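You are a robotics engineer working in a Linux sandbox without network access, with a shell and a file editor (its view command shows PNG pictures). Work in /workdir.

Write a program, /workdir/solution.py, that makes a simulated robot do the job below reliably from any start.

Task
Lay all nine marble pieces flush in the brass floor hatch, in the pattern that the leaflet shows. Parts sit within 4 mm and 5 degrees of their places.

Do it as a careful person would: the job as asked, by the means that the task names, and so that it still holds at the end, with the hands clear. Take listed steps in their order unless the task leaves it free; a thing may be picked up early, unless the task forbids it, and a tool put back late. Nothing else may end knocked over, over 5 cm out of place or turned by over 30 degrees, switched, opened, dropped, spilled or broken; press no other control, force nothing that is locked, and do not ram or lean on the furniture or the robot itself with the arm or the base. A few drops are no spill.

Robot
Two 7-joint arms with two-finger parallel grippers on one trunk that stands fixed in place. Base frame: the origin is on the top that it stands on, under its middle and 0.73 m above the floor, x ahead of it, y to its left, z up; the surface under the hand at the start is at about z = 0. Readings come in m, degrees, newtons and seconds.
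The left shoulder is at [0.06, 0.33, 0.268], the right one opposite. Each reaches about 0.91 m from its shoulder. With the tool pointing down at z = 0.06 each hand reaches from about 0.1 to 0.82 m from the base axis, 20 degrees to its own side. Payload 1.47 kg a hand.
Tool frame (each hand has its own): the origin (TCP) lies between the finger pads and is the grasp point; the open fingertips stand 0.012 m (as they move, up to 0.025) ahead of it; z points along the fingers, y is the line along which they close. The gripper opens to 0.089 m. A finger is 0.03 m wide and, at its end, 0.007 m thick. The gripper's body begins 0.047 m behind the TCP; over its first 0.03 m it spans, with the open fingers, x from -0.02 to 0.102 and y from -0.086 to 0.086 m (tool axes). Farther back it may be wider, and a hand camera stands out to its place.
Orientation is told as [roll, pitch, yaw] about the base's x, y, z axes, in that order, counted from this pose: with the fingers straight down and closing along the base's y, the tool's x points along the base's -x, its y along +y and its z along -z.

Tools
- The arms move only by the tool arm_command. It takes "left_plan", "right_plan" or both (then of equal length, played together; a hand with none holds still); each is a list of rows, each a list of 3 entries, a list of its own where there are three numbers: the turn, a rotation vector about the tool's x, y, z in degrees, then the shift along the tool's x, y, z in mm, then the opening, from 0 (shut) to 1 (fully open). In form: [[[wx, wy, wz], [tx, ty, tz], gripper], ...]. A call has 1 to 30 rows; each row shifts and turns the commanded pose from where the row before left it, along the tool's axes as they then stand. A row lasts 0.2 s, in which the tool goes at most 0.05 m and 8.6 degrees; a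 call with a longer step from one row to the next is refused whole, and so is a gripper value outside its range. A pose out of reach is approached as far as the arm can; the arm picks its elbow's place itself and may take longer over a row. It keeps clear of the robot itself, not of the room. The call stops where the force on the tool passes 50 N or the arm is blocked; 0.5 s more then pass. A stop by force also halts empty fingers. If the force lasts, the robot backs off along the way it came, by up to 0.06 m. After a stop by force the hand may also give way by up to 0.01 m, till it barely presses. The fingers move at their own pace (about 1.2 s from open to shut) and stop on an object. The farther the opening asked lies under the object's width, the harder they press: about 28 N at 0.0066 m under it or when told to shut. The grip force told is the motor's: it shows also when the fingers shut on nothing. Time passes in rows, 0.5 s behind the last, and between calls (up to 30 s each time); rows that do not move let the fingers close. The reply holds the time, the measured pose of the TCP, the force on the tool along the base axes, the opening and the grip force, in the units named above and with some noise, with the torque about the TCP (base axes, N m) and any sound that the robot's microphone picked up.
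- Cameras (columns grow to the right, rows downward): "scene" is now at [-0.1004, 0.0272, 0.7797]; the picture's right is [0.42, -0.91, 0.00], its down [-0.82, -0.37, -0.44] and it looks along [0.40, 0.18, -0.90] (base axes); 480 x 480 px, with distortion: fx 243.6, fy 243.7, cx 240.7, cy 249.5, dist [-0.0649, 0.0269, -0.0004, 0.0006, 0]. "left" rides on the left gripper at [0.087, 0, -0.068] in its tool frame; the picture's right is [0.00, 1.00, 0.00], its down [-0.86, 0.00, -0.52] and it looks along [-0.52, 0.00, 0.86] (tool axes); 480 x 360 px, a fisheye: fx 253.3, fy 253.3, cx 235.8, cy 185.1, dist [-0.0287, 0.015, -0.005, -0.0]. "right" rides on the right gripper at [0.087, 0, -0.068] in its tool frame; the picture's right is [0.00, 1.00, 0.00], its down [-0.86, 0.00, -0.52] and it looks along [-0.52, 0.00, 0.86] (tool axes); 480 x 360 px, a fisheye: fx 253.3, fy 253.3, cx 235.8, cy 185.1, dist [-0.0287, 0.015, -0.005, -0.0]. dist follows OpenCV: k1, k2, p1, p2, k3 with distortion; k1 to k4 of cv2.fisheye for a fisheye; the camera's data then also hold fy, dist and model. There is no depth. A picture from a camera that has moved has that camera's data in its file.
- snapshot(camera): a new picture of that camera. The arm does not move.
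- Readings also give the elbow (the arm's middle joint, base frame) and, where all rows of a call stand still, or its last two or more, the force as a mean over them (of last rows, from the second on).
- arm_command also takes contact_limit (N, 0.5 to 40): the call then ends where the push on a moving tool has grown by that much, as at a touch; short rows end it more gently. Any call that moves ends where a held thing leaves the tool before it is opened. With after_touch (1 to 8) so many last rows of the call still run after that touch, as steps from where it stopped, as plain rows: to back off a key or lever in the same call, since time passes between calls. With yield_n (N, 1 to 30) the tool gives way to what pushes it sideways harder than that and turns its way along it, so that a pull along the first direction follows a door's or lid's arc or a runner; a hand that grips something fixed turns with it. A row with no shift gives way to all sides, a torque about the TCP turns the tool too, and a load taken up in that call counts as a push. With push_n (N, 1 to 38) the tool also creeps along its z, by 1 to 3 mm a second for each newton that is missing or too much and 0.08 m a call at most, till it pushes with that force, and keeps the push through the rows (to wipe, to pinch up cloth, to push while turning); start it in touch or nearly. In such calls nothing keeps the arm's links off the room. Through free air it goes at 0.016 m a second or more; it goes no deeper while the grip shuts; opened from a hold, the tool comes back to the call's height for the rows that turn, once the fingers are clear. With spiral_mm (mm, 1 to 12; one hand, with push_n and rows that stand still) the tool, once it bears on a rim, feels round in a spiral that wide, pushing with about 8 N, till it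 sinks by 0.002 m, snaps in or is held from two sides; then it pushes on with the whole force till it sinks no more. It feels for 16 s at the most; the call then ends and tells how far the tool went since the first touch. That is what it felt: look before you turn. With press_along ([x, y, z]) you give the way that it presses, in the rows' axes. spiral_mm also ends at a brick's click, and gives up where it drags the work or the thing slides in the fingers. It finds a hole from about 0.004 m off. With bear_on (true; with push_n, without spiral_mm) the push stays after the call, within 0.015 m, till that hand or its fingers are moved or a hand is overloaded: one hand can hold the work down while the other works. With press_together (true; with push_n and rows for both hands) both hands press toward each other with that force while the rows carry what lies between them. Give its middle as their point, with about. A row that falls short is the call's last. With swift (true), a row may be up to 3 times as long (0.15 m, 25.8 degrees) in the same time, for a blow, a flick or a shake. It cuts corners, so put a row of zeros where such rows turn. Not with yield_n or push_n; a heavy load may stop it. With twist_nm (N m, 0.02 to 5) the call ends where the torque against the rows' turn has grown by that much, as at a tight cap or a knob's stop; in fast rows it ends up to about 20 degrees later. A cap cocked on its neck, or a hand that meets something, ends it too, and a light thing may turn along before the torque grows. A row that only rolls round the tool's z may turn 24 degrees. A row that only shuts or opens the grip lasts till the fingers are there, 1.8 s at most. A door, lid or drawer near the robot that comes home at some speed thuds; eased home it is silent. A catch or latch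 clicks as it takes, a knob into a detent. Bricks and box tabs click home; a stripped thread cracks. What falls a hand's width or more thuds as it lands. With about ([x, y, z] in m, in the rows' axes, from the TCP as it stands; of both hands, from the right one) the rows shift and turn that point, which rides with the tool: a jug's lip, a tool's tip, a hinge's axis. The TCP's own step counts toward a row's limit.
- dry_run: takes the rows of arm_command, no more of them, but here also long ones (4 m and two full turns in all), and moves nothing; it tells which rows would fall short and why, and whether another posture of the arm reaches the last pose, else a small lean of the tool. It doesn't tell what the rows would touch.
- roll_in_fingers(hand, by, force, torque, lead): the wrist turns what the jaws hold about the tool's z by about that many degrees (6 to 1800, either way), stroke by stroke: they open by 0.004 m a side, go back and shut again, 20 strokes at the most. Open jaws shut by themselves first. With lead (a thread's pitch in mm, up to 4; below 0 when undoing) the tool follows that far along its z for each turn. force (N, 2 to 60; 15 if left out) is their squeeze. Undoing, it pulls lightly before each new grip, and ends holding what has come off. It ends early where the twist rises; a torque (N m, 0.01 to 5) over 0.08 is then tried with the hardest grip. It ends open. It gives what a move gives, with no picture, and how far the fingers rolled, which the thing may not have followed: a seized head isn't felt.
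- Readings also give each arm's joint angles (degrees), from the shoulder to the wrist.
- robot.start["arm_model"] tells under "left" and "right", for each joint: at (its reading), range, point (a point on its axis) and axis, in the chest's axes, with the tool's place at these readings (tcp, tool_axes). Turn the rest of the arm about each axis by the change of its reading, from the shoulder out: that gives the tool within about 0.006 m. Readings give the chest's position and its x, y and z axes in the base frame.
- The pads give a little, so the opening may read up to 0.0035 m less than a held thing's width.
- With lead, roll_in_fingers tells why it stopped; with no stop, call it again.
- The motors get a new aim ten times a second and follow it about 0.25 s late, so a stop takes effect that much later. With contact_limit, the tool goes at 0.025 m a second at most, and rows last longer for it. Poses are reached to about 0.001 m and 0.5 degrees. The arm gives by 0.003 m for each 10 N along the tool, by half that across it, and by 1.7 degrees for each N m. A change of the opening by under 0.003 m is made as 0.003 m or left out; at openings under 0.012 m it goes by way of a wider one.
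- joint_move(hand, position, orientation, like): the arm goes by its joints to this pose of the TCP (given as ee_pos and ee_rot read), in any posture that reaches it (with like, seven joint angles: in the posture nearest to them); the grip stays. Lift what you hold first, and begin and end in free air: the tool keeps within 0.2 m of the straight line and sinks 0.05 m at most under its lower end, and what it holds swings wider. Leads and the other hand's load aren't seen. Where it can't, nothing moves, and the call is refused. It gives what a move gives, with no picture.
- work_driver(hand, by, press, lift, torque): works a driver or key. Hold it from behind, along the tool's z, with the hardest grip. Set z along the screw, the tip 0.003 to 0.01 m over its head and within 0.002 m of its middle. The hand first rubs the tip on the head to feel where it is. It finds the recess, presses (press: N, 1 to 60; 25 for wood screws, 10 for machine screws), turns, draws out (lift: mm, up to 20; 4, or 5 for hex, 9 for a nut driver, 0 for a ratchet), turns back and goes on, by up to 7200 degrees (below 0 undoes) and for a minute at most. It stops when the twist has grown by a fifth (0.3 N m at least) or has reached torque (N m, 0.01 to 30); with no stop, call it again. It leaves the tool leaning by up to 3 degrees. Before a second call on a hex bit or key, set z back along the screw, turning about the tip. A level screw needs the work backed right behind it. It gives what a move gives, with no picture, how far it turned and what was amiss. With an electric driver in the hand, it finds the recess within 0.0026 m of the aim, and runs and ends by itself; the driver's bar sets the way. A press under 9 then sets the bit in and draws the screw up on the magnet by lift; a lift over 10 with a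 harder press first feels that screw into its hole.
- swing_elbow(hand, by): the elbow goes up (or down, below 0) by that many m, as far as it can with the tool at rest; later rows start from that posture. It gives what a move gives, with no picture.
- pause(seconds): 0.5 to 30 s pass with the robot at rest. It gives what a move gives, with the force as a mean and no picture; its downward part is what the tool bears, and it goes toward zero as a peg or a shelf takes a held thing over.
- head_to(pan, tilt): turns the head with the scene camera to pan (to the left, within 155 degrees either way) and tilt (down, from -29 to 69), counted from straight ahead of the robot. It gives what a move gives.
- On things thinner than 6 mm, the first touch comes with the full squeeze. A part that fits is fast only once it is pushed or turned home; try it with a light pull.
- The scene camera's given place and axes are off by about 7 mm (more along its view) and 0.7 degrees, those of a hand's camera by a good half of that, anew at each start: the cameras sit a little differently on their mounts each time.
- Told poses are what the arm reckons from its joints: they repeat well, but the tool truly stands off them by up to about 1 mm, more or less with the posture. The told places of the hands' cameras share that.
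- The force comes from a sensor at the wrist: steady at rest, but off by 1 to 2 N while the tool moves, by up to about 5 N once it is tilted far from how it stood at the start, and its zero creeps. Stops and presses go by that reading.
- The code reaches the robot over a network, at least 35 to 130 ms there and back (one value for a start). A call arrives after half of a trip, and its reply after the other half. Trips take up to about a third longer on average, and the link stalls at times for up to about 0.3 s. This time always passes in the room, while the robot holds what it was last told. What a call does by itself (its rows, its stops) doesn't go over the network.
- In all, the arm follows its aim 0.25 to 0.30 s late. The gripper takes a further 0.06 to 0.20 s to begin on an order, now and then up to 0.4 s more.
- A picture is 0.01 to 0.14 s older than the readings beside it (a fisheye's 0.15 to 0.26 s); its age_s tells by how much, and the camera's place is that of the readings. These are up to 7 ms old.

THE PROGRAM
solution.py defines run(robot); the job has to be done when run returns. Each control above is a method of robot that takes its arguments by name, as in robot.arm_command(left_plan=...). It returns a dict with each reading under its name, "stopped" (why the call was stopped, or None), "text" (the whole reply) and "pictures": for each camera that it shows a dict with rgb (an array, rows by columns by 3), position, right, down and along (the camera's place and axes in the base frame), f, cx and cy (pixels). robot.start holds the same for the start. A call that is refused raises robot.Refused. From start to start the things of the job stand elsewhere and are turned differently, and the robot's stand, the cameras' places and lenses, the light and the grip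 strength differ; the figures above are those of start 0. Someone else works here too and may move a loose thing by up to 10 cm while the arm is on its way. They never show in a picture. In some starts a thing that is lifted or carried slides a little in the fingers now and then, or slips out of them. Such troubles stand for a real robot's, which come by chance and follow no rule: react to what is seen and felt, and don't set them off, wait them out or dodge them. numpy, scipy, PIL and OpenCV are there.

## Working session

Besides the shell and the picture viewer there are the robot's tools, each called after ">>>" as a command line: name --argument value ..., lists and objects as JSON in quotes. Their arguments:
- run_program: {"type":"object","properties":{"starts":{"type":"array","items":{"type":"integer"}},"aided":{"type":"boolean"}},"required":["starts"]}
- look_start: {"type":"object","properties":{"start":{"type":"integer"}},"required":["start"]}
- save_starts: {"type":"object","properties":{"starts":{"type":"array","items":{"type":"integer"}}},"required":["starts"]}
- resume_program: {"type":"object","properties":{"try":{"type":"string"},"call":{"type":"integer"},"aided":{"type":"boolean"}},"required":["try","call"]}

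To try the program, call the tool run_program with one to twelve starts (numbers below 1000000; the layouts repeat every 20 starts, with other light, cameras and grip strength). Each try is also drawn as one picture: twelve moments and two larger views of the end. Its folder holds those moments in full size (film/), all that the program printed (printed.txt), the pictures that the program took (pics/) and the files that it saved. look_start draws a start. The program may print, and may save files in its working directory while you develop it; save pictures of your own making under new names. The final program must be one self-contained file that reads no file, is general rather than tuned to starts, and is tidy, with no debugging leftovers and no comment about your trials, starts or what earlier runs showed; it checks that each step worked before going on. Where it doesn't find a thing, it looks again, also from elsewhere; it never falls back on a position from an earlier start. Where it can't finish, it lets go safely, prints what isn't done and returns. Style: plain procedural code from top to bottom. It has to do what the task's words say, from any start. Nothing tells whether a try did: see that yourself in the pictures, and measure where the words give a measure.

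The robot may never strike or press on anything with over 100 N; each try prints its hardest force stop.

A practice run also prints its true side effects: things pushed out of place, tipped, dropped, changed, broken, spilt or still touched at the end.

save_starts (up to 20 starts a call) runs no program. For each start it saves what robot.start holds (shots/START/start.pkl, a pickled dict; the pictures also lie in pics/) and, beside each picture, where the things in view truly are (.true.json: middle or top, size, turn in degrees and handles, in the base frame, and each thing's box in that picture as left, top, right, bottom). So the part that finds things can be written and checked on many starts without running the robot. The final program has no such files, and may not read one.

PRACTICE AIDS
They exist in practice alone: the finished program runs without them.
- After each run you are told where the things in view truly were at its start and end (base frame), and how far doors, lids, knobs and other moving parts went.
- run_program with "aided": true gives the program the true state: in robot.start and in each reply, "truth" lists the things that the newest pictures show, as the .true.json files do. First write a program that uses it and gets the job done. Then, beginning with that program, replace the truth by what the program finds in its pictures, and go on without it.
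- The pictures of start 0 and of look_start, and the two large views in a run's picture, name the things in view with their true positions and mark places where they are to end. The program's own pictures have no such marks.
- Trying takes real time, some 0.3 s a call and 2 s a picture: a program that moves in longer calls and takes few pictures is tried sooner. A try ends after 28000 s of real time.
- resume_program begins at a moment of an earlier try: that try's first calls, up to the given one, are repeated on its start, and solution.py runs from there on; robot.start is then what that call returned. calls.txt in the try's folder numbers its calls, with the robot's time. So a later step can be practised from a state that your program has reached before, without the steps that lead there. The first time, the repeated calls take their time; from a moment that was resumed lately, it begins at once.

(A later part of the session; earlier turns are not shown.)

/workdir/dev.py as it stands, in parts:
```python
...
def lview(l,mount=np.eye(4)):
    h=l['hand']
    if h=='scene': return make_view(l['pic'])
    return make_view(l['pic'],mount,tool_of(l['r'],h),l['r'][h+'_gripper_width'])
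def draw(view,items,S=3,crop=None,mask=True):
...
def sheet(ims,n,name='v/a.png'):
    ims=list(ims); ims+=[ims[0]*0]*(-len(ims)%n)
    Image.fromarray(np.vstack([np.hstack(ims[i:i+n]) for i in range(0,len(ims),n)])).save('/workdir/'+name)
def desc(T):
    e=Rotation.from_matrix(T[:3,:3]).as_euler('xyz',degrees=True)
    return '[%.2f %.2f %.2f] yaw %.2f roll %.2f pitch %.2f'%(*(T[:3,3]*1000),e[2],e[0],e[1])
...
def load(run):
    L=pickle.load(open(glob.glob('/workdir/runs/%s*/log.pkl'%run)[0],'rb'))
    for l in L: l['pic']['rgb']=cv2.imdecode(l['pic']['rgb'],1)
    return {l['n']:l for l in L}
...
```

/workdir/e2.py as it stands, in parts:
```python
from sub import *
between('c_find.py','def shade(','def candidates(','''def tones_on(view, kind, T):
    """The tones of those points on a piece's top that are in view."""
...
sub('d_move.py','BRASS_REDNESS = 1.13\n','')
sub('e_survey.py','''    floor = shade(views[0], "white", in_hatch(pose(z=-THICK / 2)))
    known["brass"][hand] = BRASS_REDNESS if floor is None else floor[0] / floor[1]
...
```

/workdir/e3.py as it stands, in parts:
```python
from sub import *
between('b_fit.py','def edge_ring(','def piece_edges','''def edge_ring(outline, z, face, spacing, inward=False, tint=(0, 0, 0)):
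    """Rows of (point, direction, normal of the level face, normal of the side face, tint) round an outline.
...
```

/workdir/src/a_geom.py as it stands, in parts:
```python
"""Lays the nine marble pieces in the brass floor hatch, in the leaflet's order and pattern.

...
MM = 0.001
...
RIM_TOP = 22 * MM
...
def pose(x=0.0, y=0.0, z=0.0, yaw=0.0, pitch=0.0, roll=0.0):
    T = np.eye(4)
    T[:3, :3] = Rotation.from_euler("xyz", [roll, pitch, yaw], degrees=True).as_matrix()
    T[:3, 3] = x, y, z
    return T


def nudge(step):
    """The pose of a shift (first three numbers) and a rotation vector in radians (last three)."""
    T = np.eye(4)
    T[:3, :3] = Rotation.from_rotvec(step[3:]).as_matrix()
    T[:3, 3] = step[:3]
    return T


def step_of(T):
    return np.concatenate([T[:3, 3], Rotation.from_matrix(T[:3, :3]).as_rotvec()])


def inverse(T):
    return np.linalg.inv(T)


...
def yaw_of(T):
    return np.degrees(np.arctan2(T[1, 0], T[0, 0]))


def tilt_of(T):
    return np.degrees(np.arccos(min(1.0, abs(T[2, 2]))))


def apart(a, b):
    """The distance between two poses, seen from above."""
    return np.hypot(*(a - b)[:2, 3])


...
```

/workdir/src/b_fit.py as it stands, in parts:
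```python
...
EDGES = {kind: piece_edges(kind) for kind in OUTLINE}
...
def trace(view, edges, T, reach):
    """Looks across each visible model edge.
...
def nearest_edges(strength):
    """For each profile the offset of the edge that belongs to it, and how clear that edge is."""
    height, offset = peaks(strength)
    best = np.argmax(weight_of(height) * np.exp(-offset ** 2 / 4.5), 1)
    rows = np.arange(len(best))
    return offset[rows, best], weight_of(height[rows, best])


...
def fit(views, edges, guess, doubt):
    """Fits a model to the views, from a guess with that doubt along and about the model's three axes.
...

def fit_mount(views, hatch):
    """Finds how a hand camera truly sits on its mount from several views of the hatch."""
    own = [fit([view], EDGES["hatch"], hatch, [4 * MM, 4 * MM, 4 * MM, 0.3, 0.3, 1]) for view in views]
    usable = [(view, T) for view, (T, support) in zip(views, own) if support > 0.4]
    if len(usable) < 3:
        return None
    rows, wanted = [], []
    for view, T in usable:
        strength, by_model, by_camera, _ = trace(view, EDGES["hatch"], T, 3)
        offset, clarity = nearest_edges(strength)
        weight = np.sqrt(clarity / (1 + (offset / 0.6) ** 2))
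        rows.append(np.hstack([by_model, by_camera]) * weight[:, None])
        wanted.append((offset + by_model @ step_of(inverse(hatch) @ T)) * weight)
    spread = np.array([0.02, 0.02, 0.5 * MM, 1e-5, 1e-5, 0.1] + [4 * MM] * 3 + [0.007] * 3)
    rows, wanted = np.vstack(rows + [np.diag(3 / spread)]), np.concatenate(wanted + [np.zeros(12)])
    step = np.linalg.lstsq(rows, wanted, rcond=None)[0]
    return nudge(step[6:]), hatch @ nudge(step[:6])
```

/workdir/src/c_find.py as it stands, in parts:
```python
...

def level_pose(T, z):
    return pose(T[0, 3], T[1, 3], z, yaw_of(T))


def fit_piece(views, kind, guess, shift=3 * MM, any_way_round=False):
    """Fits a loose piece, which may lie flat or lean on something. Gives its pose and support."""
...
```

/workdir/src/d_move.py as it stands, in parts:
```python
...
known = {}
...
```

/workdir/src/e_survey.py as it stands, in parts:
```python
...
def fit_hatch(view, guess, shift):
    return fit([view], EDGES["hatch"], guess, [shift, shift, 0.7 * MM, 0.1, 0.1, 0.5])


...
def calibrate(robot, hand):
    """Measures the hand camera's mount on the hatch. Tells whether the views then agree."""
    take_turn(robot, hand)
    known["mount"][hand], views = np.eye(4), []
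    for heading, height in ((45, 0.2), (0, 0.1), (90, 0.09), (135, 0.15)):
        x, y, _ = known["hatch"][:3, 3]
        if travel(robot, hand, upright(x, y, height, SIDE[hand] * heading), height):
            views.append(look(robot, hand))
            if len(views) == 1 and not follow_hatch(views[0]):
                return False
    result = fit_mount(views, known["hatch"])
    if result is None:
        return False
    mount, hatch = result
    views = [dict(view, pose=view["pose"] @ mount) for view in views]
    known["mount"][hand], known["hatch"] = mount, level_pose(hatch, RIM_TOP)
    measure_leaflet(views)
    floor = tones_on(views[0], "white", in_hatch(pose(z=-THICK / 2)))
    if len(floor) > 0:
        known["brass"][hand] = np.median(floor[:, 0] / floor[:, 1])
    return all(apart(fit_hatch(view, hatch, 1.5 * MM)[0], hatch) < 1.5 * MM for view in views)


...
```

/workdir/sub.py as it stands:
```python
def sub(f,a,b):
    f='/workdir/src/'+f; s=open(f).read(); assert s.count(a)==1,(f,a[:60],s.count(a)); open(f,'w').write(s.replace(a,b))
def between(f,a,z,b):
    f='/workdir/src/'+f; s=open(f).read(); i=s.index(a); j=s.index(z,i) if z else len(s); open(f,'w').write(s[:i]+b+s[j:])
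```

```bash
cd /workdir && W=170 ./ev 020
```

```text
== 43
   #120 dry left hand would fall short: row 13 (row 13: the arm would meet the robot's body; short by 0.008 m and 0.0 degrees; another posture of the arm reaches the last
   #318 arm_command right [0.2001, -0.0365, 0.0781] w 0.0367 F [-0.6, -0.5, 0.2] the held thing left the tool; the commanded pose is now the measured one []
#324 search (black) -> None 
END calls 389 real 701 laid [1, 0, 2, 3, 5, 4, 7, 6, 8]
== 44
END calls 353 real 599 laid [1, 0, 3, 2, 5, 4, 7, 6, 8]
== 45
   #102 arm_command left [0.3581, 0.1046, 0.0759] w 0.0119 F [-0.2, -0.1, 0.3] the held thing left the tool; the commanded pose is now the measured one []
#108 search (strip) -> None 
   #153 arm_command left [0.3998, 0.3351, 0.0773] w 0.0119 F [0.2, -0.3, 0.5] the held thing left the tool; the commanded pose is now the measured one []
#159 search (strip) -> None 
   #192 dry left hand would fall short: row 10 (row 10: the arm would meet the robot's body; short by 0.01 m and 0.0 degrees; another posture of the arm reaches the last 
   #249 arm_command left [0.2284, -0.0369, 0.0779] w 0.0377 F [0.0, -0.1, 0.3] the held thing left the tool; the commanded pose is now the measured one []
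#255 search (white) -> None 
   #346 arm_command left [0.3935, -0.1945, 0.0494] w 0.0377 F [0.1, 0.1, 0.3] the held thing left the tool; the commanded pose is now the measured one []
#348 pick (left, 1, [0.0 0.0 21.9|y0.0]) -> None 
   #389 dry right hand would fall short: row 10 (row 10: the arm would meet the robot's body; short by 0.01 m and 0.0 degrees; another posture of the arm reaches the last
#401 pick (right, 0, [0.0 0.0 21.9|y90.0]) -> None 
   #404 dry right hand would fall short: row 10 (row 10: the arm would meet the robot's body; short by 0.01 m and 0.0 degrees; another posture of the arm reaches the last
   #415 dry right hand would fall short: row 11 (row 11: the arm would meet the robot's body; short by 0.01 m and 0.0 degrees; another posture of the arm reaches the last
   #426 dry right hand would fall short: row 10 (row 10: the arm would meet the robot's body; short by 0.01 m and 0.0 degrees; another posture of the arm reaches the last
#432 best_plan ((0), (6)) -> (0, right, [-0.0 -5.9 22.0|y90.0 r0.0 p-15.0], None) 
#452 set_aside (right, black, [-0.3 0.0 22.9|y90.0 r14.8 p0.0]) -> None ((black, [209.5 -178.3 15.8|y123.0 r-0.3 p0.0]))
END calls 517 real 914 laid [1, 0, 2, 3, 5, 4, 7, 6, 8]
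== 46
#128 pick (left, 6, [0.0 0.0 23.9|y0.0]) -> None 
END calls 373 real 667 laid [1, 0, 2, 3, 5, 4, 7, 6, 8]
== 51
#151 best_plan ((5), (3)) -> (5, left, [-12.5 0.0 25.1|y180.0 r0.0 p30.0], None) 
#169 set_aside (left, strip, [-1.4 0.0 28.3|y180.0 r0.0 p30.2]) -> None ((strip, [270.1 369.2 16.5|y-101.1 r-0.1 p0.3]))
END calls 382 real 690 laid [1, 0, 2, 3, 5, 4, 7, 6, 8]
== 52
   #120 dry left hand would fall short: row 13 (row 13: the arm would meet the robot's body; short by 0.008 m and 0.0 degrees; another posture of the arm reaches the last
#137 pick (left, 6, [0.0 0.0 23.9|y0.0]) -> None 
END calls 379 real 666 laid [1, 0, 3, 2, 5, 4, 7, 6, 8]
== 54
   #150 dry left hand would fall short: row 10 (row 10: the arm would meet the robot's body; short by 0.011 m and 0.0 degrees; another posture of the arm reaches the last
#298 best_plan ((0), (6)) -> (0, right, [5.9 -0.0 22.0|y180.0 r0.0 p-15.0], None) 
#321 set_aside (right, black, [-0.7 0.0 22.8|y180.0 r0.0 p-14.9]) -> None ((black, [225.3 -187.1 8.2|y-2.6 r0.2 p-0.1]))
END calls 387 real 696 laid [1, 0, 2, 3, 5, 4, 7, 6, 8]
== 55
   #160 dry left hand would fall short: row 2, 3, 4, 5 (row 2: joint 2, 4 at its end (1 is at the shoulder); short by 0.036 m and 0.0 degrees; another posture of the arm 
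   #304 arm_command right [0.2992, -0.27, 0.0774] w 0.0368 F [0.7, 0.3, 0.1] the held thing left the tool; the commanded pose is now the measured one []
#310 search (black) -> None 
   #358 arm_command left [0.2927, 0.0382, 0.0779] w 0.014 F [0.4, 0.2, -0.2] the held thing left the tool; the commanded pose is now the measured one []
#364 search (diamond) -> None 
END calls 402 real 701 laid [1, 0, 2, 3, 5, 4, 7, 6, 8]
== 58
#129 pick (left, 6, [0.0 0.0 23.9|y0.0]) -> None 
#170 pick (left, 5, [0.0 0.0 23.9|y0.0]) -> None 
END calls 378 real 668 laid [1, 0, 2, 3, 5, 4, 7, 6, 8]
== 60
#22 calibrate (right) -> False ({left:[0.0 0.0 0.0|y0.0], right:[0.3 5.6 5.1|y0.4 r0.2 p-0.1]}, [322.2 230.8 22.0|y2.6], [459.2 168.3 -0.0|y-2.2])
#41 calibrate (right) -> False ({left:[0.0 0.0 0.0|y0.0], right:[0.3 5.3 5.1|y0.3 r0.2 p-0.2]}, [322.3 230.9 22.0|y2.6], [459.1 175.2 -0.0|y-2.2])
#60 calibrate (right) -> False ({left:[0.0 0.0 0.0|y0.0], right:[-0.6 5.3 5.1|y0.4 r0.1 p0.1]}, [322.3 230.7 22.0|y2.6], [459.6 176.1 -0.0|y-2.5])
#338 best_plan ((0), (6)) -> (0, left, [5.9 -0.0 22.0|y180.0 r0.0 p-15.0], None) 
#356 set_aside (left, black, [-0.2 -0.0 22.4|y180.0 r0.0 p-14.9]) -> None ((black, [180.0 -101.0 16.9|y1.9]))
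#384 set_aside (right, black, [0.3 -1.9 19.1|y-0.1 r-0.5 p1.1]) -> None ((black, [271.2 78.7 18.5|y2.9 r-0.2 p-0.1]))
END calls 468 real 821 laid [1, 0, 2, 3, 5, 4, 7, 6, 8]
== 61
END calls 365 real 658 laid [1, 0, 2, 3, 5, 4, 7, 6, 8]
== 62
   #151 dry left hand would fall short: row 10 (row 10: the arm would meet the robot's body; short by 0.007 m and 0.0 degrees; another posture of the arm reaches the last
   #212 arm_command left [0.2918, 0.095, 0.0785] w 0.0376 F [0.0, 0.0, 0.1] the held thing left the tool; the commanded pose is now the measured one []
#218 search (white) -> None 
   #331 dry right hand would fall short: row 8 (row 8: the arm would meet the robot's body; short by 0.01 m and 0.0 degrees; another posture of the arm reaches the last p
END calls 409 real 764 laid [1, 0, 2, 3, 5, 4, 7, 6, 8]
```

```bash
cd /workdir && cat dev.py; W=200 ./p 020 60 | head -40; W=200 ./q 020 60 356 420 | grep -v " w \[" | cut -c1-200
```

```text
import pickle,glob,time,json
from PIL import Image
for f in sorted(glob.glob('/workdir/src/[a-z]_*.py')): exec(compile(open(f).read(),f,'exec'))
DOWN=np.diag([-1.,1,-1,1])
def tool_of(r,h):
    a=r[h+'_ee_rot']; return pose(*r[h+'_ee_pos'],yaw=a[2],pitch=a[1],roll=a[0])@DOWN
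def lview(l,mount=np.eye(4)):
    h=l['hand']
    if h=='scene': return make_view(l['pic'])
    return make_view(l['pic'],mount,tool_of(l['r'],h),l['r'][h+'_gripper_width'])
def draw(view,items,S=3,crop=None,mask=True):
    im=cv2.resize(view['image'],None,fx=S,fy=S,interpolation=cv2.INTER_CUBIC).clip(0,255).astype(np.uint8)
    if mask:
        c,_=cv2.findContours(cv2.resize(view['clear'],None,fx=S,fy=S,interpolation=cv2.INTER_NEAREST),cv2.RETR_LIST,cv2.CHAIN_APPROX_NONE); cv2.drawContours(im,c,-1,(0,160,255),1)
    for edges,T in items:
        e=trace(view,edges,T,3)[3]
        for u in to_pixels(view,apply(T,e[:,0])): cv2.circle(im,tuple(np.round(((u+0.5)*S-0.5)*8).astype(int)),8,(0,255,0),-1,cv2.LINE_AA,3)
    if crop:
        u=(to_pixels(view,items[0][1][:3,3])*S).astype(int); im=np.pad(im,((crop,crop),(crop,crop),(0,0))); u=np.clip(u,0,[im.shape[1]-2*crop,im.shape[0]-2*crop]); im=im[u[1]:u[1]+2*crop,u[0]:u[0]+2*crop]
    return im
def sheet(ims,n,name='v/a.png'):
    ims=list(ims); ims+=[ims[0]*0]*(-len(ims)%n)
    Image.fromarray(np.vstack([np.hstack(ims[i:i+n]) for i in range(0,len(ims),n)])).save('/workdir/'+name)
def desc(T):
    e=Rotation.from_matrix(T[:3,:3]).as_euler('xyz',degrees=True)
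    return '[%.2f %.2f %.2f] yaw %.2f roll %.2f pitch %.2f'%(*(T[:3,3]*1000),e[2],e[0],e[1])
KIND={'amber border strip':'strip','white marble tile':'white','black marble tile':'black','amber diamond':'diamond'}
def load(run):
    L=pickle.load(open(glob.glob('/workdir/runs/%s*/log.pkl'%run)[0],'rb'))
    for l in L: l['pic']['rgb']=cv2.imdecode(l['pic']['rgb'],1)
    return {l['n']:l for l in L}
def kview(l): return dict(lview(l,l['known']['mount'].get(l['hand'],np.eye(4))),brass=l['known'].get('brass',{}).get(l['hand'],1.13))
def zoom(l,u,v,r=50,S=8,g=0.6):
    im=np.pad(l['pic']['rgb'],((r,r),(r,r),(0,0)))[v:v+2*r,u:u+2*r].astype(np.float32)
    return (255*(cv2.resize(im,None,fx=S,fy=S,interpolation=cv2.INTER_CUBIC).clip(0,255)/255)**g).astype(np.uint8)
#4 raise_elbow (left) -> None [-48.1, -36.4, -6.9, 137.0, -4.1, 79.2, -142.9]
#6 raise_elbow (right) -> None [-47.9, -36.5, -7.1, 137.0, -4.2, 79.2, -142.8]
   #8 TRUTH [('hatch', (0.324, 0.23, 0.011), -178.0, 0), ('strip', (0.185, 0.489, 0.016), -101.0, 0), ('white', (0.172, 0.068, 0.016), -86.0, 0), ('strip', (0.24, 0.479, 0.016), 79.0, 0), ('black', (0
#8 spot_hatch () -> True ([308.0 220.0 22.0|y3.0], [456.0 172.0 0.0|y-3.0])
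#10 raise_elbow (right) -> None [-5.4, -48.5, 12.8, 143.1, 9.6, 84.9, -87.8]
   #13 TRUTH [('leaflet', (0.553, 0.169, 0.133), -92.0, 0)]
#13 follow_hatch (view13) -> True [316.5 236.0 22.0|y3.0]
#22 calibrate (right) -> False ({left:[0.0 0.0 0.0|y0.0], right:[0.3 5.6 5.1|y0.4 r0.2 p-0.1]}, [322.2 230.8 22.0|y2.6], [459.2 168.3 -0.0|y-2.2])
#25 raise_elbow (right) -> None [-35.3, -38.3, -16.3, 136.9, -9.9, 80.4, -136.3]
#27 spot_hatch () -> True ([308.0 222.0 22.0|y3.0], [456.0 172.0 0.0|y-3.0])
#29 raise_elbow (right) -> None [-5.3, -48.7, 12.8, 143.2, 9.7, 84.9, -87.9]
#32 follow_hatch (view32) -> True [317.1 236.5 22.0|y3.0]
#41 calibrate (right) -> False ({left:[0.0 0.0 0.0|y0.0], right:[0.3 5.3 5.1|y0.3 r0.2 p-0.2]}, [322.3 230.9 22.0|y2.6], [459.1 175.2 -0.0|y-2.2])
#44 raise_elbow (right) -> None [-36.3, -38.2, -15.4, 136.8, -9.6, 80.5, -136.8]
#46 spot_hatch () -> True ([308.0 220.0 22.0|y3.0], [456.0 172.0 0.0|y-3.0])
#48 raise_elbow (right) -> None [-6.1, -48.7, 13.3, 143.0, 9.8, 85.0, -88.1]
#51 follow_hatch (view51) -> True [316.6 236.1 22.0|y3.0]
#60 calibrate (right) -> False ({left:[0.0 0.0 0.0|y0.0], right:[-0.6 5.3 5.1|y0.4 r0.1 p0.1]}, [322.3 230.7 22.0|y2.6], [459.6 176.1 -0.0|y-2.5])
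#63 raise_elbow (right) -> None [-36.7, -38.1, -15.5, 136.9, -9.4, 80.1, -137.5]
#65 spot_hatch () -> True ([308.0 220.0 22.0|y3.0], [456.0 172.0 0.0|y-3.0])
#67 raise_elbow (right) -> None [-9.6, -48.8, 15.8, 142.5, 11.9, 85.5, -90.0]
#76 raise_elbow (right) -> None [-6.9, -49.0, 1.9, 152.2, 21.4, 79.3, -99.9]
#79 note_pieces ((view70, view73, view79)) -> None ((white, [356.3 22.0 17.8|y-14.6 r-4.5 p13.6]), (white, [170.9 70.0 18.5|y-85.6]), (black, [342.2 -108.7 14.9|y175.7 r-15.0 p-2.2]), (black, [146.9 -
#82 raise_elbow (right) -> None [-40.3, -37.1, -12.6, 136.8, -7.8, 79.9, -139.1]
#84 raise_elbow (left) -> None [-7.1, -48.7, 14.1, 142.6, 10.6, 85.2, -88.5]
#87 follow_hatch (view87) -> True [320.4 227.6 22.0|y2.7]
#96 calibrate (left) -> True ({left:[-0.1 -2.7 10.6|y-0.1 r-0.2 p-0.2], right:[-0.6 5.3 5.1|y0.4 r0.1 p0.1]}, [324.1 229.6 22.0|y2.7], [463.3 177.2 -0.0|y-2.3])
#105 note_pieces ((view99, view102, view105)) -> None ((white, [356.3 22.0 17.8|y-14.6 r-4.5 p13.6]), (white, [170.9 70.0 18.5|y-85.6]), (black, [342.2 -108.7 14.9|y175.7 r-15.0 p-2.2]), (black, [146.
#105 best_plan ((5, 6, 7, 8), (0, 1)) -> (7, left, [0.0 0.0 23.9|y0.0], 1) 
#108 sight_piece ((view108), 7) -> True ([240.1 477.9 17.4|y79.4], 0.6974)
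#110 sight_piece ((view108, view110), 7) -> True ([240.0 478.4 16.8|y79.5], 0.7966)
#112 sight_piece ((view108, view110, view112), 7) -> True ([240.0 478.4 16.9|y79.5], 0.8277)
#113 creep (left, ([240.0 478.4 53.9|y79.5]), 4, 0.015) -> True [-72.2 252.3 32.4|y76.7 r0.2 p0.0] w0.0344[0.0, 0.1, 0.1]
#114 creep (left, ([240.0 478.4 39.9|y79.5])) -> True [-71.9 252.4 18.3|y76.8 r0.2 p0.0] w0.0344[-0.2, 0.0, 0.0]
#116 pick (left, 7, [0.0 0.0 23.9|y0.0]) -> [-0.1 0.0 24.4|y0.0] 
   #119 TRUTH [('strip', (0.276, 0.226, 0.05), -87.0, 0)]
#119 sight_held (view119, strip, [-0.1 0.0 24.4|y0.0]) -> [-1.1 -0.3 23.4|y-0.1 r0.2 p0.1] 
#119 follow_hatch (view119, 0.003) -> True [323.3 229.9 22.0|y2.6]
   #121 TRUTH [('strip', (0.263, 0.228, 0.033), -87.0, 0)]
#121 sight_held (view121, strip, [-1.1 -0.3 23.4|y-0.1 r0.2 p0.1]) -> [-1.4 -0.2 23.0|y-0.1 r0.3 p-0.2] 
#356 set_aside (left, black, [-0.2 -0.0 22.4|y180.0 r0.0 p-14.9]) -> None ((black, [180.0 -101.0 16.9|y1.9]))
#356 advance () -> None ====================
#356 best_plan ((1), (6)) -> (1, right, [0.0 0.0 21.9|y0.0], 6) 
#359 raise_elbow (left) -> None [-175.1, 53.8, 140.1, 134.5, -31.5, 91.6, -112.3]
#361 raise_elbow (right) -> None [1.9, -47.1, 8.0, 142.8, 6.0, 84.3, -83.3]
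   #364 TRUTH [('black', (0.18, -0.101, 0.016), 2.0, 0)]
#364 sight_piece ((view364), 1) -> True ([178.8 -103.6 19.2|y2.1], 0.7383)
#366 sight_piece ((view364, view366), 1) -> True ([178.3 -102.3 16.0|y2.0], 0.6957)
#368 sight_piece ((view364, view366, view368), 1) -> True ([178.3 -102.2 16.3|y1.7], 0.6624)
#369 creep (right, ([178.3 -102.2 51.9|y1.7]), 4, 0.015) -> True [-159.6 -323.6 29.8|y-0.9 r0.3 p0.1] w0.0588[-0.3, 0.2, 0.2]
#370 creep (right, ([178.3 -102.2 37.9|y1.7])) -> True [-159.4 -324.6 15.4|y-0.9 r-0.2 p0.0] w0.0588[0.0, -0.3, 0.2]
#372 pick (right, 1, [0.0 0.0 21.9|y0.0]) -> [0.8 0.0 21.7|y0.0 r0.0 p0.1] 
   #375 TRUTH [('black', (0.341, 0.247, 0.051), 2.0, 0)]
#375 sight_held (view375, black, [0.8 0.0 21.7|y0.0 r0.0 p0.1]) -> [0.3 -1.6 18.8|y-0.0 r-0.4 p0.9] 
#375 follow_hatch (view375, 0.003) -> True [322.5 228.5 22.0|y2.7]
   #377 TRUTH [('black', (0.346, 0.257, 0.032), 2.0, 0)]
#377 sight_held (view377, black, [0.3 -1.6 18.8|y-0.0 r-0.4 p0.9]) -> [0.3 -1.9 19.1|y-0.1 r-0.5 p1.1] 
#377 follow_hatch (view377, 0.0012) -> True [322.8 229.1 22.0|y2.7]
#380 creep (right, ([270.8 80.4 41.1|y2.8 r-0.7 p-1.2]), 2.5, 0.004) -> True [-58.6 -145.7 18.4|y0.1 r-0.7 p-1.2] w0.0493[-0.1, -0.2, -0.6]
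   #381 arm_command right [0.271, 0.0808, 0.0376] w 0.0493 F [-0.3, -0.5, 0.6] TOUCH
#381 creep (right, ([270.8 80.4 25.1|y2.8 r-0.7 p-1.2]), 2.5) -> False [-58.6 -145.7 15.6|y0.2 r-0.7 p-1.2] w0.0493[-0.3, -0.5, 0.6]
#384 set_aside (right, black, [0.3 -1.9 19.1|y-0.1 r-0.5 p1.1]) -> None ((black, [271.2 78.7 18.5|y2.9 r-0.2 p-0.1]))
#384 snug (right, 1) -> True 
#384 snug (right, 0) -> True 
#384 snug (right, 2) -> True 
#384 snug (right, 3) -> True 
#387 creep (right, ([346.0 257.2 39.2|y2.7]), 4, 0.003) -> True [25.0 28.3 18.0|y0.1 r0.3 p-0.1] w0.0000[-0.3, 0.1, 0.2]
#388 creep (right, ([334.0 256.6 39.2|y2.7]), 6) -> True [14.5 27.1 17.9|y-0.5 r0.3 p-0.3] w0.0000[2.6, 0.0, 0.8]
#389 snug (right, 5) -> True 
#392 creep (right, ([349.0 246.8 39.2|y2.7]), 4, 0.003) -> True [26.7 16.6 17.2|y-0.3] w0.0000[0.4, 0.3, 0.4]
#393 creep (right, ([349.5 234.8 39.2|y2.7]), 6) -> True [26.4 5.7 17.5|y0.2 r0.2 p0.0] w0.0000[0.1, 2.2, -0.7]
#394 snug (right, 4) -> True 
#397 creep (right, ([330.0 237.0 39.2|y47.7]), 4, 0.003) -> True [7.6 7.4 17.3|y44.9 r-0.1 p0.0] w0.0000[-0.3, -0.2, -0.1]
#398 creep (right, ([321.9 228.1 39.2|y47.7]), 6) -> True [0.7 0.0 18.4|y44.8 r0.3 p-0.3] w0.0000[2.0, 3.6, -0.1]
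#399 snug (right, 7) -> True 
#399 lay (right, black, [0.8 0.0 21.7|y0.0 r0.0 p0.1], 6) -> None (1, 0, 2, 3, 5, 4, 7)
#399 advance () -> None ====================
#399 best_plan ((1), (6)) -> (1, left, [0.0 0.0 21.9|y90.0], 6) 
#402 raise_elbow (right) -> None [-39.3, -37.1, -13.3, 136.9, -7.9, 79.6, -138.8]
#404 raise_elbow (left) -> None [-142.8, 49.2, 164.7, 142.7, -11.6, 85.4, -61.9]
   #407 TRUTH [('black', (0.272, 0.08, 0.016), 3.0, 0)]
#407 sight_piece ((view407), 1) -> True ([272.3 79.6 17.6|y3.6], 0.8586)
#409 sight_piece ((view407, view409), 1) -> True ([271.5 80.2 16.2|y2.7], 0.8645)
#411 sight_piece ((view407, view409, view411), 1) -> True ([271.7 79.9 16.6|y2.9], 0.8839)
#412 creep (left, ([271.7 79.9 51.9|y92.9]), 4, 0.015) -> True [-58.4 -146.9 29.6|y90.7 r-0.2 p0.0] w0.0580[-0.4, 0.3, 0.1]
#413 creep (left, ([271.7 79.9 37.9|y92.9])) -> True [-58.1 -147.2 15.8|y90.1 r0.3 p0.2] w0.0580[-0.3, 0.2, 0.1]
#415 pick (left, 1, [0.0 0.0 21.9|y90.0]) -> [-0.9 0.0 21.9|y90.0 r-0.2 p0.0] 
   #418 TRUTH [('black', (0.339, 0.246, 0.05), 3.0, 0)]
#418 sight_held (view418, black, [-0.9 0.0 21.9|y90.0 r-0.2 p0.0]) -> [-0.8 0.7 21.1|y90.0 r0.1 p-0.3] 
#418 follow_hatch (view418, 0.003) -> True [323.7 229.3 22.0|y2.6]
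   #420 TRUTH [('black', (0.348, 0.256, 0.033), 2.0, 0)]
#420 sight_held (view420, black, [-0.8 0.7 21.1|y90.0 r0.1 p-0.3]) -> [-0.7 0.3 20.6|y90.1 r0.2 p-0.3] 
#420 follow_hatch (view420, 0.0012) -> True [323.4 229.3 22.0|y2.7]
```

```bash
cd /workdir && cat > t29.py <<'EOF'
from dev import *
import sys
L=load(sys.argv[1]); ns=list(map(int,sys.argv[2:]))
ls=[L[n] for n in ns]
views=[lview(l) for l in ls]
H=ls[1]['known']['hatch']
print(desc(H))
ims=[]
for v in views:
    T,s=fit([v],EDGES['hatch'],H,[4*MM,4*MM,4*MM,0.3,0.3,1]); print('own',desc(T),round(s,2))
mount,hatch=fit_mount(views,H); print('mount',desc(mount),'hatch',desc(hatch))
for k in range(3):
    vs=[dict(v,pose=v['pose']@mount) for v in views]
    for v in vs:
        T,s=fit_hatch(v,hatch,1.5*MM); print('   chk',desc(T),round(s,2),round(apart(T,hatch)*1000,2))
        if k==0: ims.append(draw(v,[(EDGES['hatch'],T)],S=2))
    m2,hatch=fit_mount(vs,level_pose(hatch,RIM_TOP)); mount=mount@m2
    print('mount',desc(mount),'hatch',desc(hatch))
sheet(ims,2)
EOF
python3 - <<'EOF'
from dev import *
L=load('020_start60'); print([(n,l['hand'],l['tag']) for n,l in L.items() if n<100])
EOF
python3 t29.py 020_start60 13 16 19 22
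```

```text
[(8, 'scene', 'spot_hatch'), (13, 'right', 'calibrate'), (16, 'right', 'calibrate'), (19, 'right', 'calibrate'), (22, 'right', 'calibrate'), (27, 'scene', 'spot_hatch'), (32, 'right', 'calibrate'), (35, 'right', 'calibrate'), (38, 'right', 'calibrate'), (41, 'right', 'calibrate'), (46, 'scene', 'spot_hatch'), (51, 'right', 'calibrate'), (54, 'right', 'calibrate'), (57, 'right', 'calibrate'), (60, 'right', 'calibrate'), (65, 'scene', 'spot_hatch'), (70, 'right', 'look_from'), (73, 'right', 'look_from'), (79, 'right', 'look_from'), (87, 'left', 'calibrate'), (90, 'left', 'calibrate'), (93, 'left', 'calibrate'), (96, 'left', 'calibrate'), (99, 'left', 'look_from')]
[316.48 235.97 22.00] yaw 2.95 roll 0.00 pitch 0.00
own [316.51 235.94 26.23] yaw 2.95 roll 0.16 pitch 0.28 0.93
own [315.83 229.65 24.71] yaw 2.88 roll 0.03 pitch 0.19 0.82
own [323.31 238.91 24.71] yaw 3.05 roll 0.43 pitch 0.04 0.78
own [323.37 230.89 16.34] yaw 3.12 roll -0.16 pitch -0.31 0.62
mount [0.30 5.57 5.06] yaw 0.35 roll 0.24 pitch -0.11 hatch [322.18 230.84 21.96] yaw 2.58 roll -0.00 pitch -0.00
   chk [321.22 231.55 23.81] yaw 2.58 roll 0.01 pitch 0.03 0.92 1.2
   chk [322.56 229.78 22.69] yaw 2.50 roll 0.01 pitch 0.11 0.8 1.12
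   chk [322.70 231.90 21.97] yaw 2.79 roll 0.05 pitch -0.01 0.75 1.18
   chk [324.95 232.76 23.35] yaw 2.69 roll -0.05 pitch -0.07 0.89 3.37
mount [1.05 5.06 6.91] yaw 0.45 roll -0.21 pitch -0.07 hatch [324.10 230.51 22.03] yaw 2.53 roll 0.00 pitch -0.00
   chk [323.67 230.49 23.09] yaw 2.52 roll 0.02 pitch 0.02 0.93 0.42
   chk [324.18 230.62 21.67] yaw 2.44 roll 0.02 pitch 0.01 0.82 0.14
   chk [324.22 230.48 21.76] yaw 2.61 roll 0.10 pitch -0.01 0.77 0.12
   chk [324.11 230.60 22.55] yaw 2.64 roll -0.06 pitch -0.05 0.89 0.09
mount [1.04 4.85 6.96] yaw 0.48 roll -0.26 pitch -0.07 hatch [324.08 230.51 22.00] yaw 2.53 roll 0.00 pitch -0.00
   chk [323.74 230.43 23.06] yaw 2.50 roll 0.01 pitch 0.02 0.93 0.35
   chk [324.16 230.60 21.62] yaw 2.42 roll 0.02 pitch 0.00 0.82 0.13
   chk [324.21 230.51 21.71] yaw 2.59 roll 0.08 pitch -0.01 0.78 0.13
   chk [324.08 230.57 22.52] yaw 2.62 roll -0.06 pitch -0.05 0.88 0.06
mount [1.32 4.53 7.08] yaw 0.42 roll -0.33 pitch -0.12 hatch [324.01 230.53 22.00] yaw 2.59 roll 0.00 pitch 0.00
```

View /workdir/v/a.png

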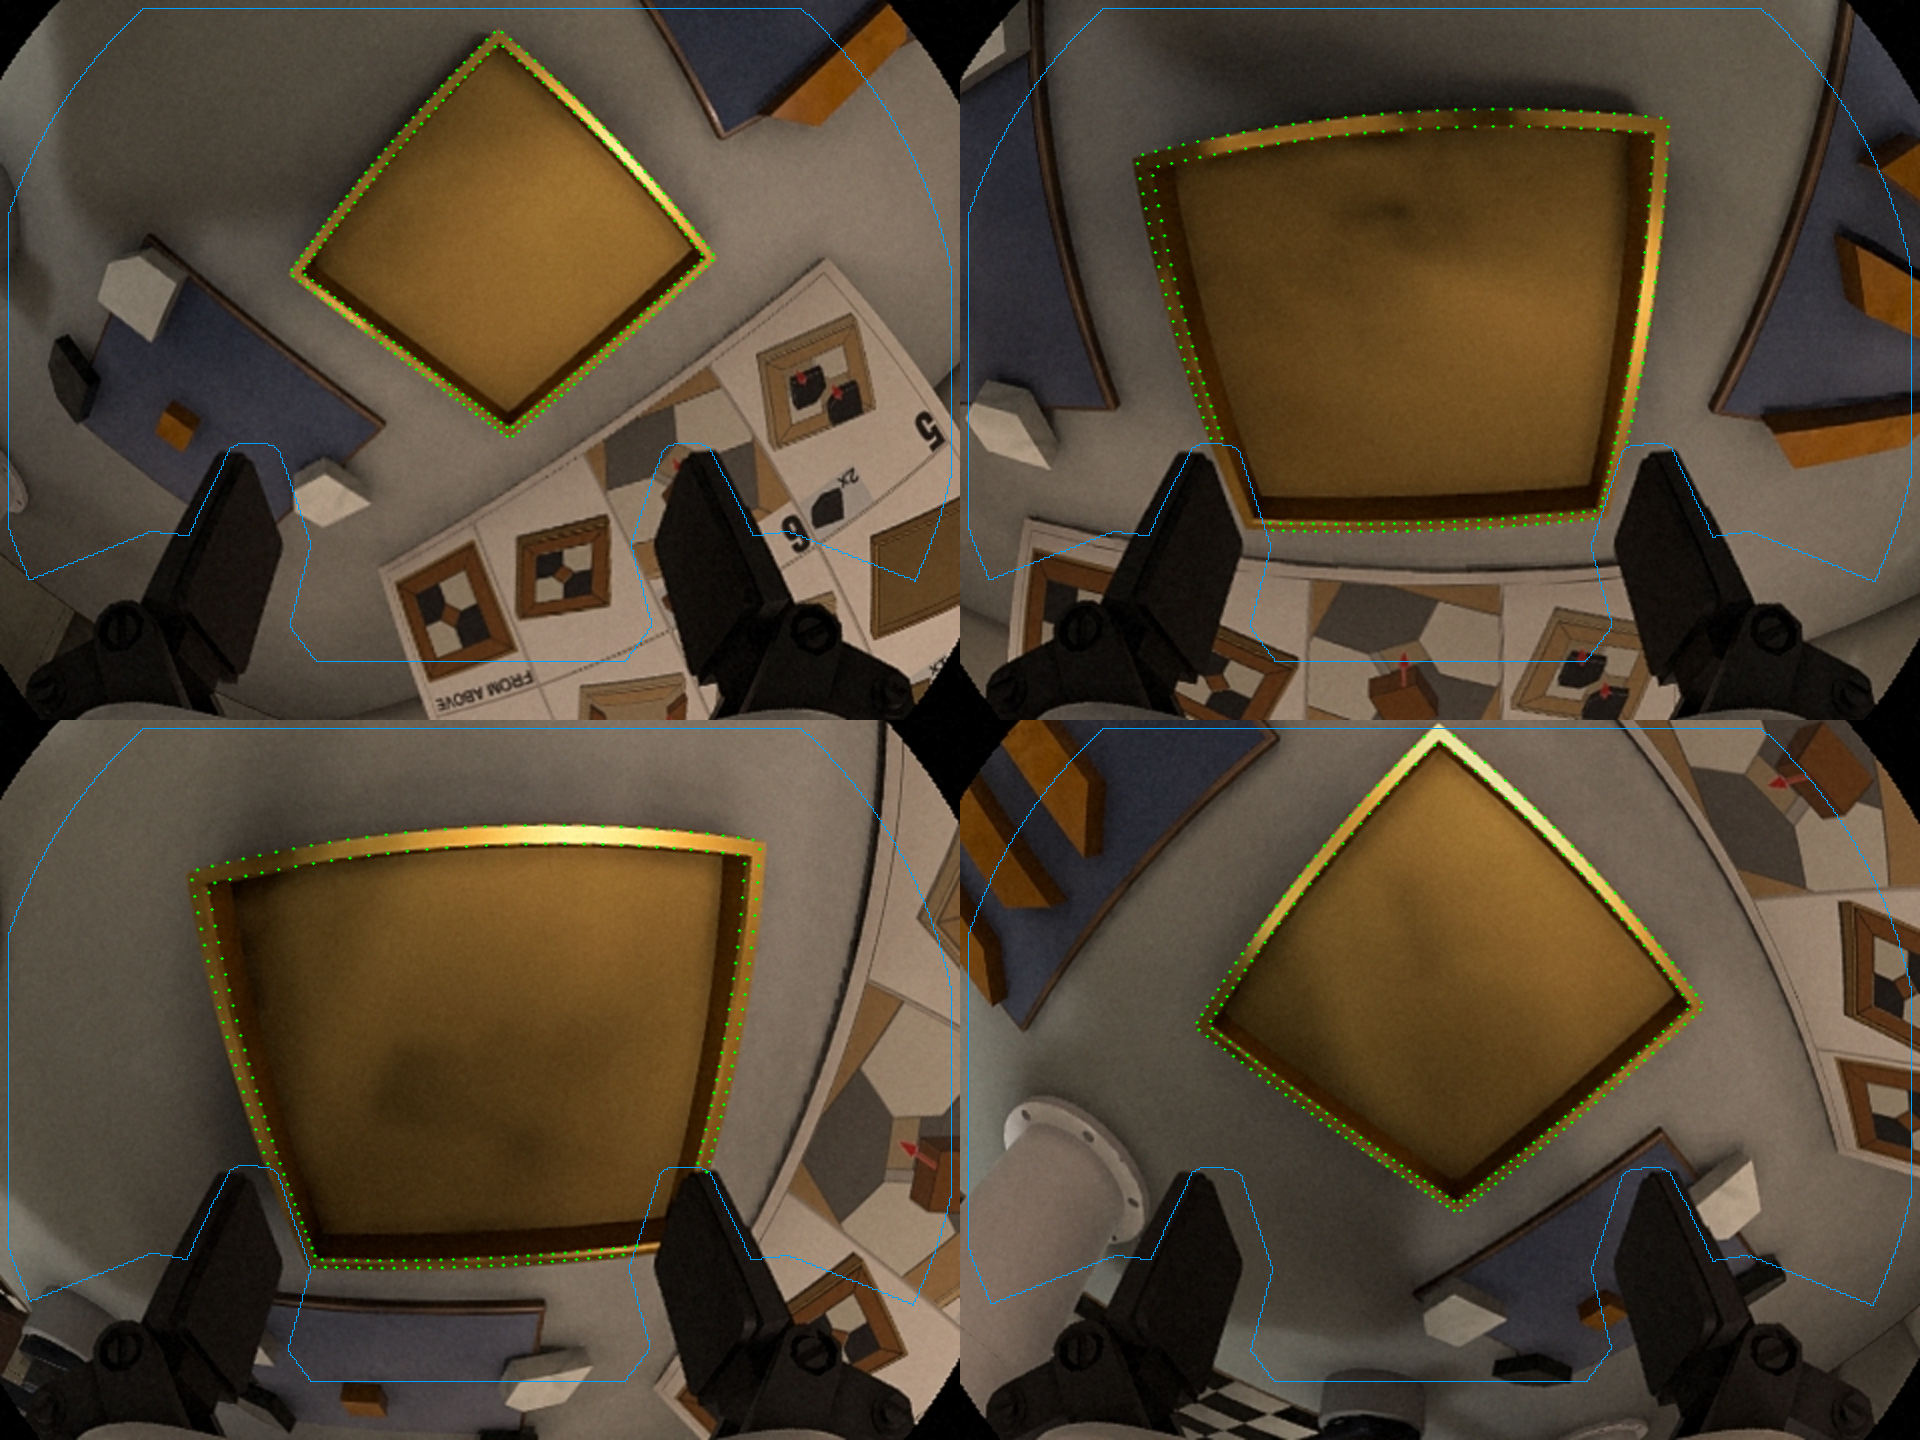

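```bash
cd /workdir && cp src/b_fit.py /tmp/b_fit_old.py && cat > /tmp/edit2.py <<'EOF'
from sub import *
between('b_fit.py','def fit_mount(views, hatch):',None,'''def fit_mount(views, hatch):
    """Finds how a hand camera truly sits on its mount, and the hatch's pose, from several views of the hatch."""
    spread = np.array([0.02, 0.02, 0.5 * MM, 1e-5, 1e-5, 0.1] + [4 * MM] * 3 + [0.007] * 3)
    mount = np.eye(4)
    for _ in range(3):
        rows, wanted = [], []
        for view in (dict(view, pose=view["pose"] @ mount) for view in views):
            T, support = fit([view], EDGES["hatch"], hatch, [4 * MM, 4 * MM, 4 * MM, 0.3, 0.3, 1])
            if support > 0.4:
                strength, by_model, by_camera, _ = trace(view, EDGES["hatch"], T, 3)
                offset, clarity = nearest_edges(strength)
                weight = np.sqrt(clarity / (1 + (offset / 0.6) ** 2))
                rows.append(np.hstack([by_model, by_camera]) * weight[:, None])
                wanted.append((offset + by_model @ step_of(inverse(hatch) @ T) + by_camera @ step_of(mount)) * weight)
        if len(rows) < 3:
            return None
        rows, wanted = np.vstack(rows + [np.diag(3 / spread)]), np.concatenate(wanted + [np.zeros(12)])
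        step = np.linalg.lstsq(rows, wanted, rcond=None)[0]
        mount, hatch = nudge(step[6:]), level_pose(hatch @ nudge(step[:6]), RIM_TOP)
    return mount, hatch
''')
sub('c_find.py','''def level_pose(T, z):
    return pose(T[0, 3], T[1, 3], z, yaw_of(T))


''','')
sub('a_geom.py','''def tilt_of(T):''','''def level_pose(T, z):
    return pose(T[0, 3], T[1, 3], z, yaw_of(T))


def tilt_of(T):''')
sub('e_survey.py','known["mount"][hand], known["hatch"] = mount, level_pose(hatch, RIM_TOP)','known["mount"][hand], known["hatch"] = mount, hatch')
EOF
PYTHONPATH=. python3 /tmp/edit2.py && cat > t30.py <<'EOF'
from dev import *
import sys,re
from multiprocessing import Pool
new_fit=fit_mount
s=open('/tmp/b_fit_old.py').read(); exec(s[s.index('def fit_mount'):]); old_fit=fit_mount
def job(d):
    run=d.split('/')[-1]; L=load(run); out=[]
    cal=[l for l in L.values() if l['tag']=='calibrate']
    groups=[]
    for l in cal:
        if groups and l['n']-groups[-1][-1]['n']<7 and l['hand']==groups[-1][-1]['hand']: groups[-1].append(l)
        else: groups.append([l])
    for g in groups:
        if len(g)<3: continue
        tr=[t for t in g[-1]['truth'] if t['name']=='floor hatch'][0]['centre']
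        views=[lview(l) for l in g]; H=level_pose(g[1]['known']['hatch'],RIM_TOP); row=[run,g[0]['hand'],len(g)]
        for f in (old_fit,new_fit):
            r=f(views,H)
            if r is None: row+=[9,9,np.zeros(6)]; continue
            m,h=r; vs=[dict(v,pose=v['pose']@m) for v in views]
            row+=[max(apart(fit_hatch(v,h,1.5*MM)[0],h) for v in vs)*1000,np.hypot(*(h[:2,3]-tr[:2]))*1000,step_of(m)*[1000,1000,1000,57,57,57]]
        out.append(row)
    return out
ds=sorted(glob.glob('runs/01[89]_*')+glob.glob('runs/020_*'))
with Pool(2) as p: A=sum(p.map(job,ds),[])
for r in A:
    if max(r[3],r[4],r[6],r[7])>1.0 or np.abs(r[5]-r[8]).max()>0.7: print(r[:3],'old %.2f %.2f'%(r[3],r[4]),np.round(r[5],1),'new %.2f %.2f'%(r[6],r[7]),np.round(r[8],1))
E=np.array([[r[3],r[4],r[6],r[7]] for r in A]); print(len(A),'mean',E.mean(0).round(2),'max',E.max(0).round(2))
print('mount std',np.array([r[8] for r in A]).std(0).round(2))
EOF
time python3 t30.py
```

```text
['018_start20', 'left', 4] old 0.38 1.33 [ 6.  -0.5  3.4 -0.5  0.1 -0. ] new 0.54 1.25 [ 5.6 -0.7  3.5 -0.5  0.2  0. ]
['018_start24', 'right', 4] old 0.26 1.23 [-1.3  2.7 -6.8 -0.5  0.1  0.1] new 0.31 1.23 [-1.3  2.5 -6.8 -0.6  0.1  0.1]
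['018_start25', 'left', 4] old 0.43 1.05 [-3.2 -3.1 -2.9 -0.4  0.3  0.2] new 0.44 1.03 [-3.4 -3.2 -2.9 -0.4  0.4  0.2]
['018_start32', 'right', 4] old 0.30 1.49 [-1.4  1.3  6.9 -0.5  0.2  0.1] new 0.30 1.50 [-1.5  1.3  6.9 -0.5  0.2  0.1]
['018_start32', 'left', 4] old 0.41 1.20 [ 0.1 -2.5 -4.6 -0.   0.2  0.1] new 0.41 1.22 [ 0.1 -2.6 -4.6 -0.1  0.2  0.1]
['018_start34', 'left', 4] old 0.36 1.16 [ 3.2  1.5  8.9 -0.2  0.  -0. ] new 0.27 1.14 [ 2.6  1.1  9.  -0.3  0.2  0.1]
['018_start34', 'left', 4] old 0.38 1.02 [ 4.   1.5  8.9 -0.3 -0.1 -0. ] new 0.38 1.02 [ 4.1  1.6  8.8 -0.3 -0.1 -0. ]
['018_start35', 'right', 4] old 0.32 1.18 [-3.   1.1 -9.1 -0.1  0.2  0. ] new 0.29 1.19 [-3.1  1.  -9.1 -0.1  0.2  0.1]
['018_start38', 'left', 4] old 0.13 1.50 [-1.8 -1.1  2.6 -0.3  0.   0.1] new 0.14 1.49 [-1.8 -1.1  2.5 -0.3  0.1  0.1]
['019_start20', 'left', 4] old 0.55 1.20 [ 5.  -0.7  3.4 -0.5  0.3  0.1] new 0.19 1.21 [ 5.  -0.7  3.4 -0.5  0.3  0.1]
['019_start41', 'right', 4] old 0.40 2.34 [-2.4 -0.6  0.3 -0.1  0.3  0.2] new 0.35 2.32 [-2.7 -0.6  0.3 -0.1  0.4  0.3]
['019_start43', 'left', 4] old 0.64 1.13 [ 3.7  0.1  6.8 -0.2 -0.1 -0.1] new 0.65 1.11 [ 3.8  0.2  6.8 -0.2 -0.1 -0.1]
['019_start47', 'left', 4] old 0.17 1.13 [ 0.5  0.9 -1.6 -0.3  0.2  0.1] new 0.16 1.13 [ 0.5  0.8 -1.6 -0.3  0.3  0.2]
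['019_start48', 'left', 4] old 0.29 1.91 [-0.1  0.8 -2.3 -0.1 -0.2 -0.1] new 0.21 1.81 [-0.4  0.4 -2.1 -0.2 -0.1 -0.1]
['019_start49', 'left', 4] old 0.18 1.40 [-3.3 -4.2 -7.3 -0.1  0.2  0.2] new 0.15 1.41 [-3.4 -4.2 -7.3 -0.1  0.2  0.2]
['019_start53', 'left', 4] old 0.22 1.85 [-0.1  3.3 -0.8 -0.4  0.1  0.1] new 0.20 1.85 [-0.2  3.2 -0.8 -0.4  0.2  0.1]
['019_start56', 'left', 4] old 0.35 1.13 [ 2.3 -0.1 -2.7  0.   0.  -0. ] new 0.33 1.13 [ 2.3 -0.1 -2.7  0.   0.  -0. ]
['019_start57', 'right', 4] old 5.14 4.49 [ 3.7  4.7 -4.3  0.5 -0.4 -0. ] new 0.22 0.96 [ 2.1  0.4 -8.5 -0.1  0.1  0. ]
['019_start57', 'right', 4] old 0.21 1.07 [ 3.3  0.5 -8.4 -0.  -0.1 -0.1] new 0.28 1.03 [ 3.2  0.9 -8.7 -0.  -0.1 -0.1]
['019_start59', 'left', 4] old 0.30 1.02 [-2.5 -2.   0.2 -0.1  0.3  0.2] new 0.30 1.03 [-2.7 -2.1  0.2 -0.1  0.3  0.2]
['020_start43', 'left', 4] old 0.25 1.40 [ 2.4  0.9  7.  -0.1  0.2  0.1] new 0.21 1.39 [ 2.3  1.   7.  -0.1  0.2  0.1]
['020_start45', 'right', 4] old 0.15 1.19 [-1.  -3.2 -0.9  0.1 -0.1 -0.1] new 0.15 1.18 [-1.  -3.2 -0.9  0.1 -0.1 -0.1]
['020_start46', 'left', 4] old 0.27 1.07 [ 0.5 -3.4 11.2 -0.4  0.1  0.1] new 0.29 1.07 [ 0.5 -3.2 11.3 -0.4  0.1  0.1]
['020_start51', 'left', 4] old 0.40 1.09 [ 1.3 -1.2 -3.8 -0.4  0.1  0.1] new 0.38 1.08 [ 1.2 -1.3 -3.8 -0.4  0.1  0.1]
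['020_start54', 'left', 4] old 0.12 1.21 [ 2.1  1.   0.6 -0.4 -0.1 -0.1] new 0.10 1.20 [ 2.2  1.   0.6 -0.4 -0.1 -0.1]
['020_start55', 'left', 4] old 0.19 1.15 [-1.1  0.1 -1.9 -0.5  0.   0. ] new 0.21 1.15 [-1.1 -0.  -1.9 -0.5  0.   0. ]
['020_start58', 'right', 4] old 0.31 1.22 [-0.3  4.4 -7.3 -0.7  0.3  0.2] new 0.31 1.23 [-0.4  4.1 -7.3 -0.8  0.3  0.2]
['020_start60', 'right', 4] old 3.37 2.00 [ 0.3  5.6  5.1  0.2 -0.1  0.4] new 0.43 0.57 [ 0.6  4.8  6.9 -0.3  0.1  0.1]
['020_start60', 'right', 4] old 3.39 1.97 [ 0.3  5.3  5.1  0.2 -0.2  0.3] new 0.24 0.74 [ 0.7  4.5  6.9 -0.3  0.   0. ]
['020_start60', 'right', 4] old 3.13 1.86 [-0.6  5.3  5.1  0.1  0.1  0.4] new 0.29 0.41 [-0.3  4.6  6.7 -0.4  0.2  0.2]
72 mean [0.54 0.96 0.33 0.85] max [5.14 4.49 0.68 2.32]
mount std [2.57 2.26 5.51 0.21 0.2  0.13]
real	1m57.077s
user	3m50.782s
sys	0m0.354s
```

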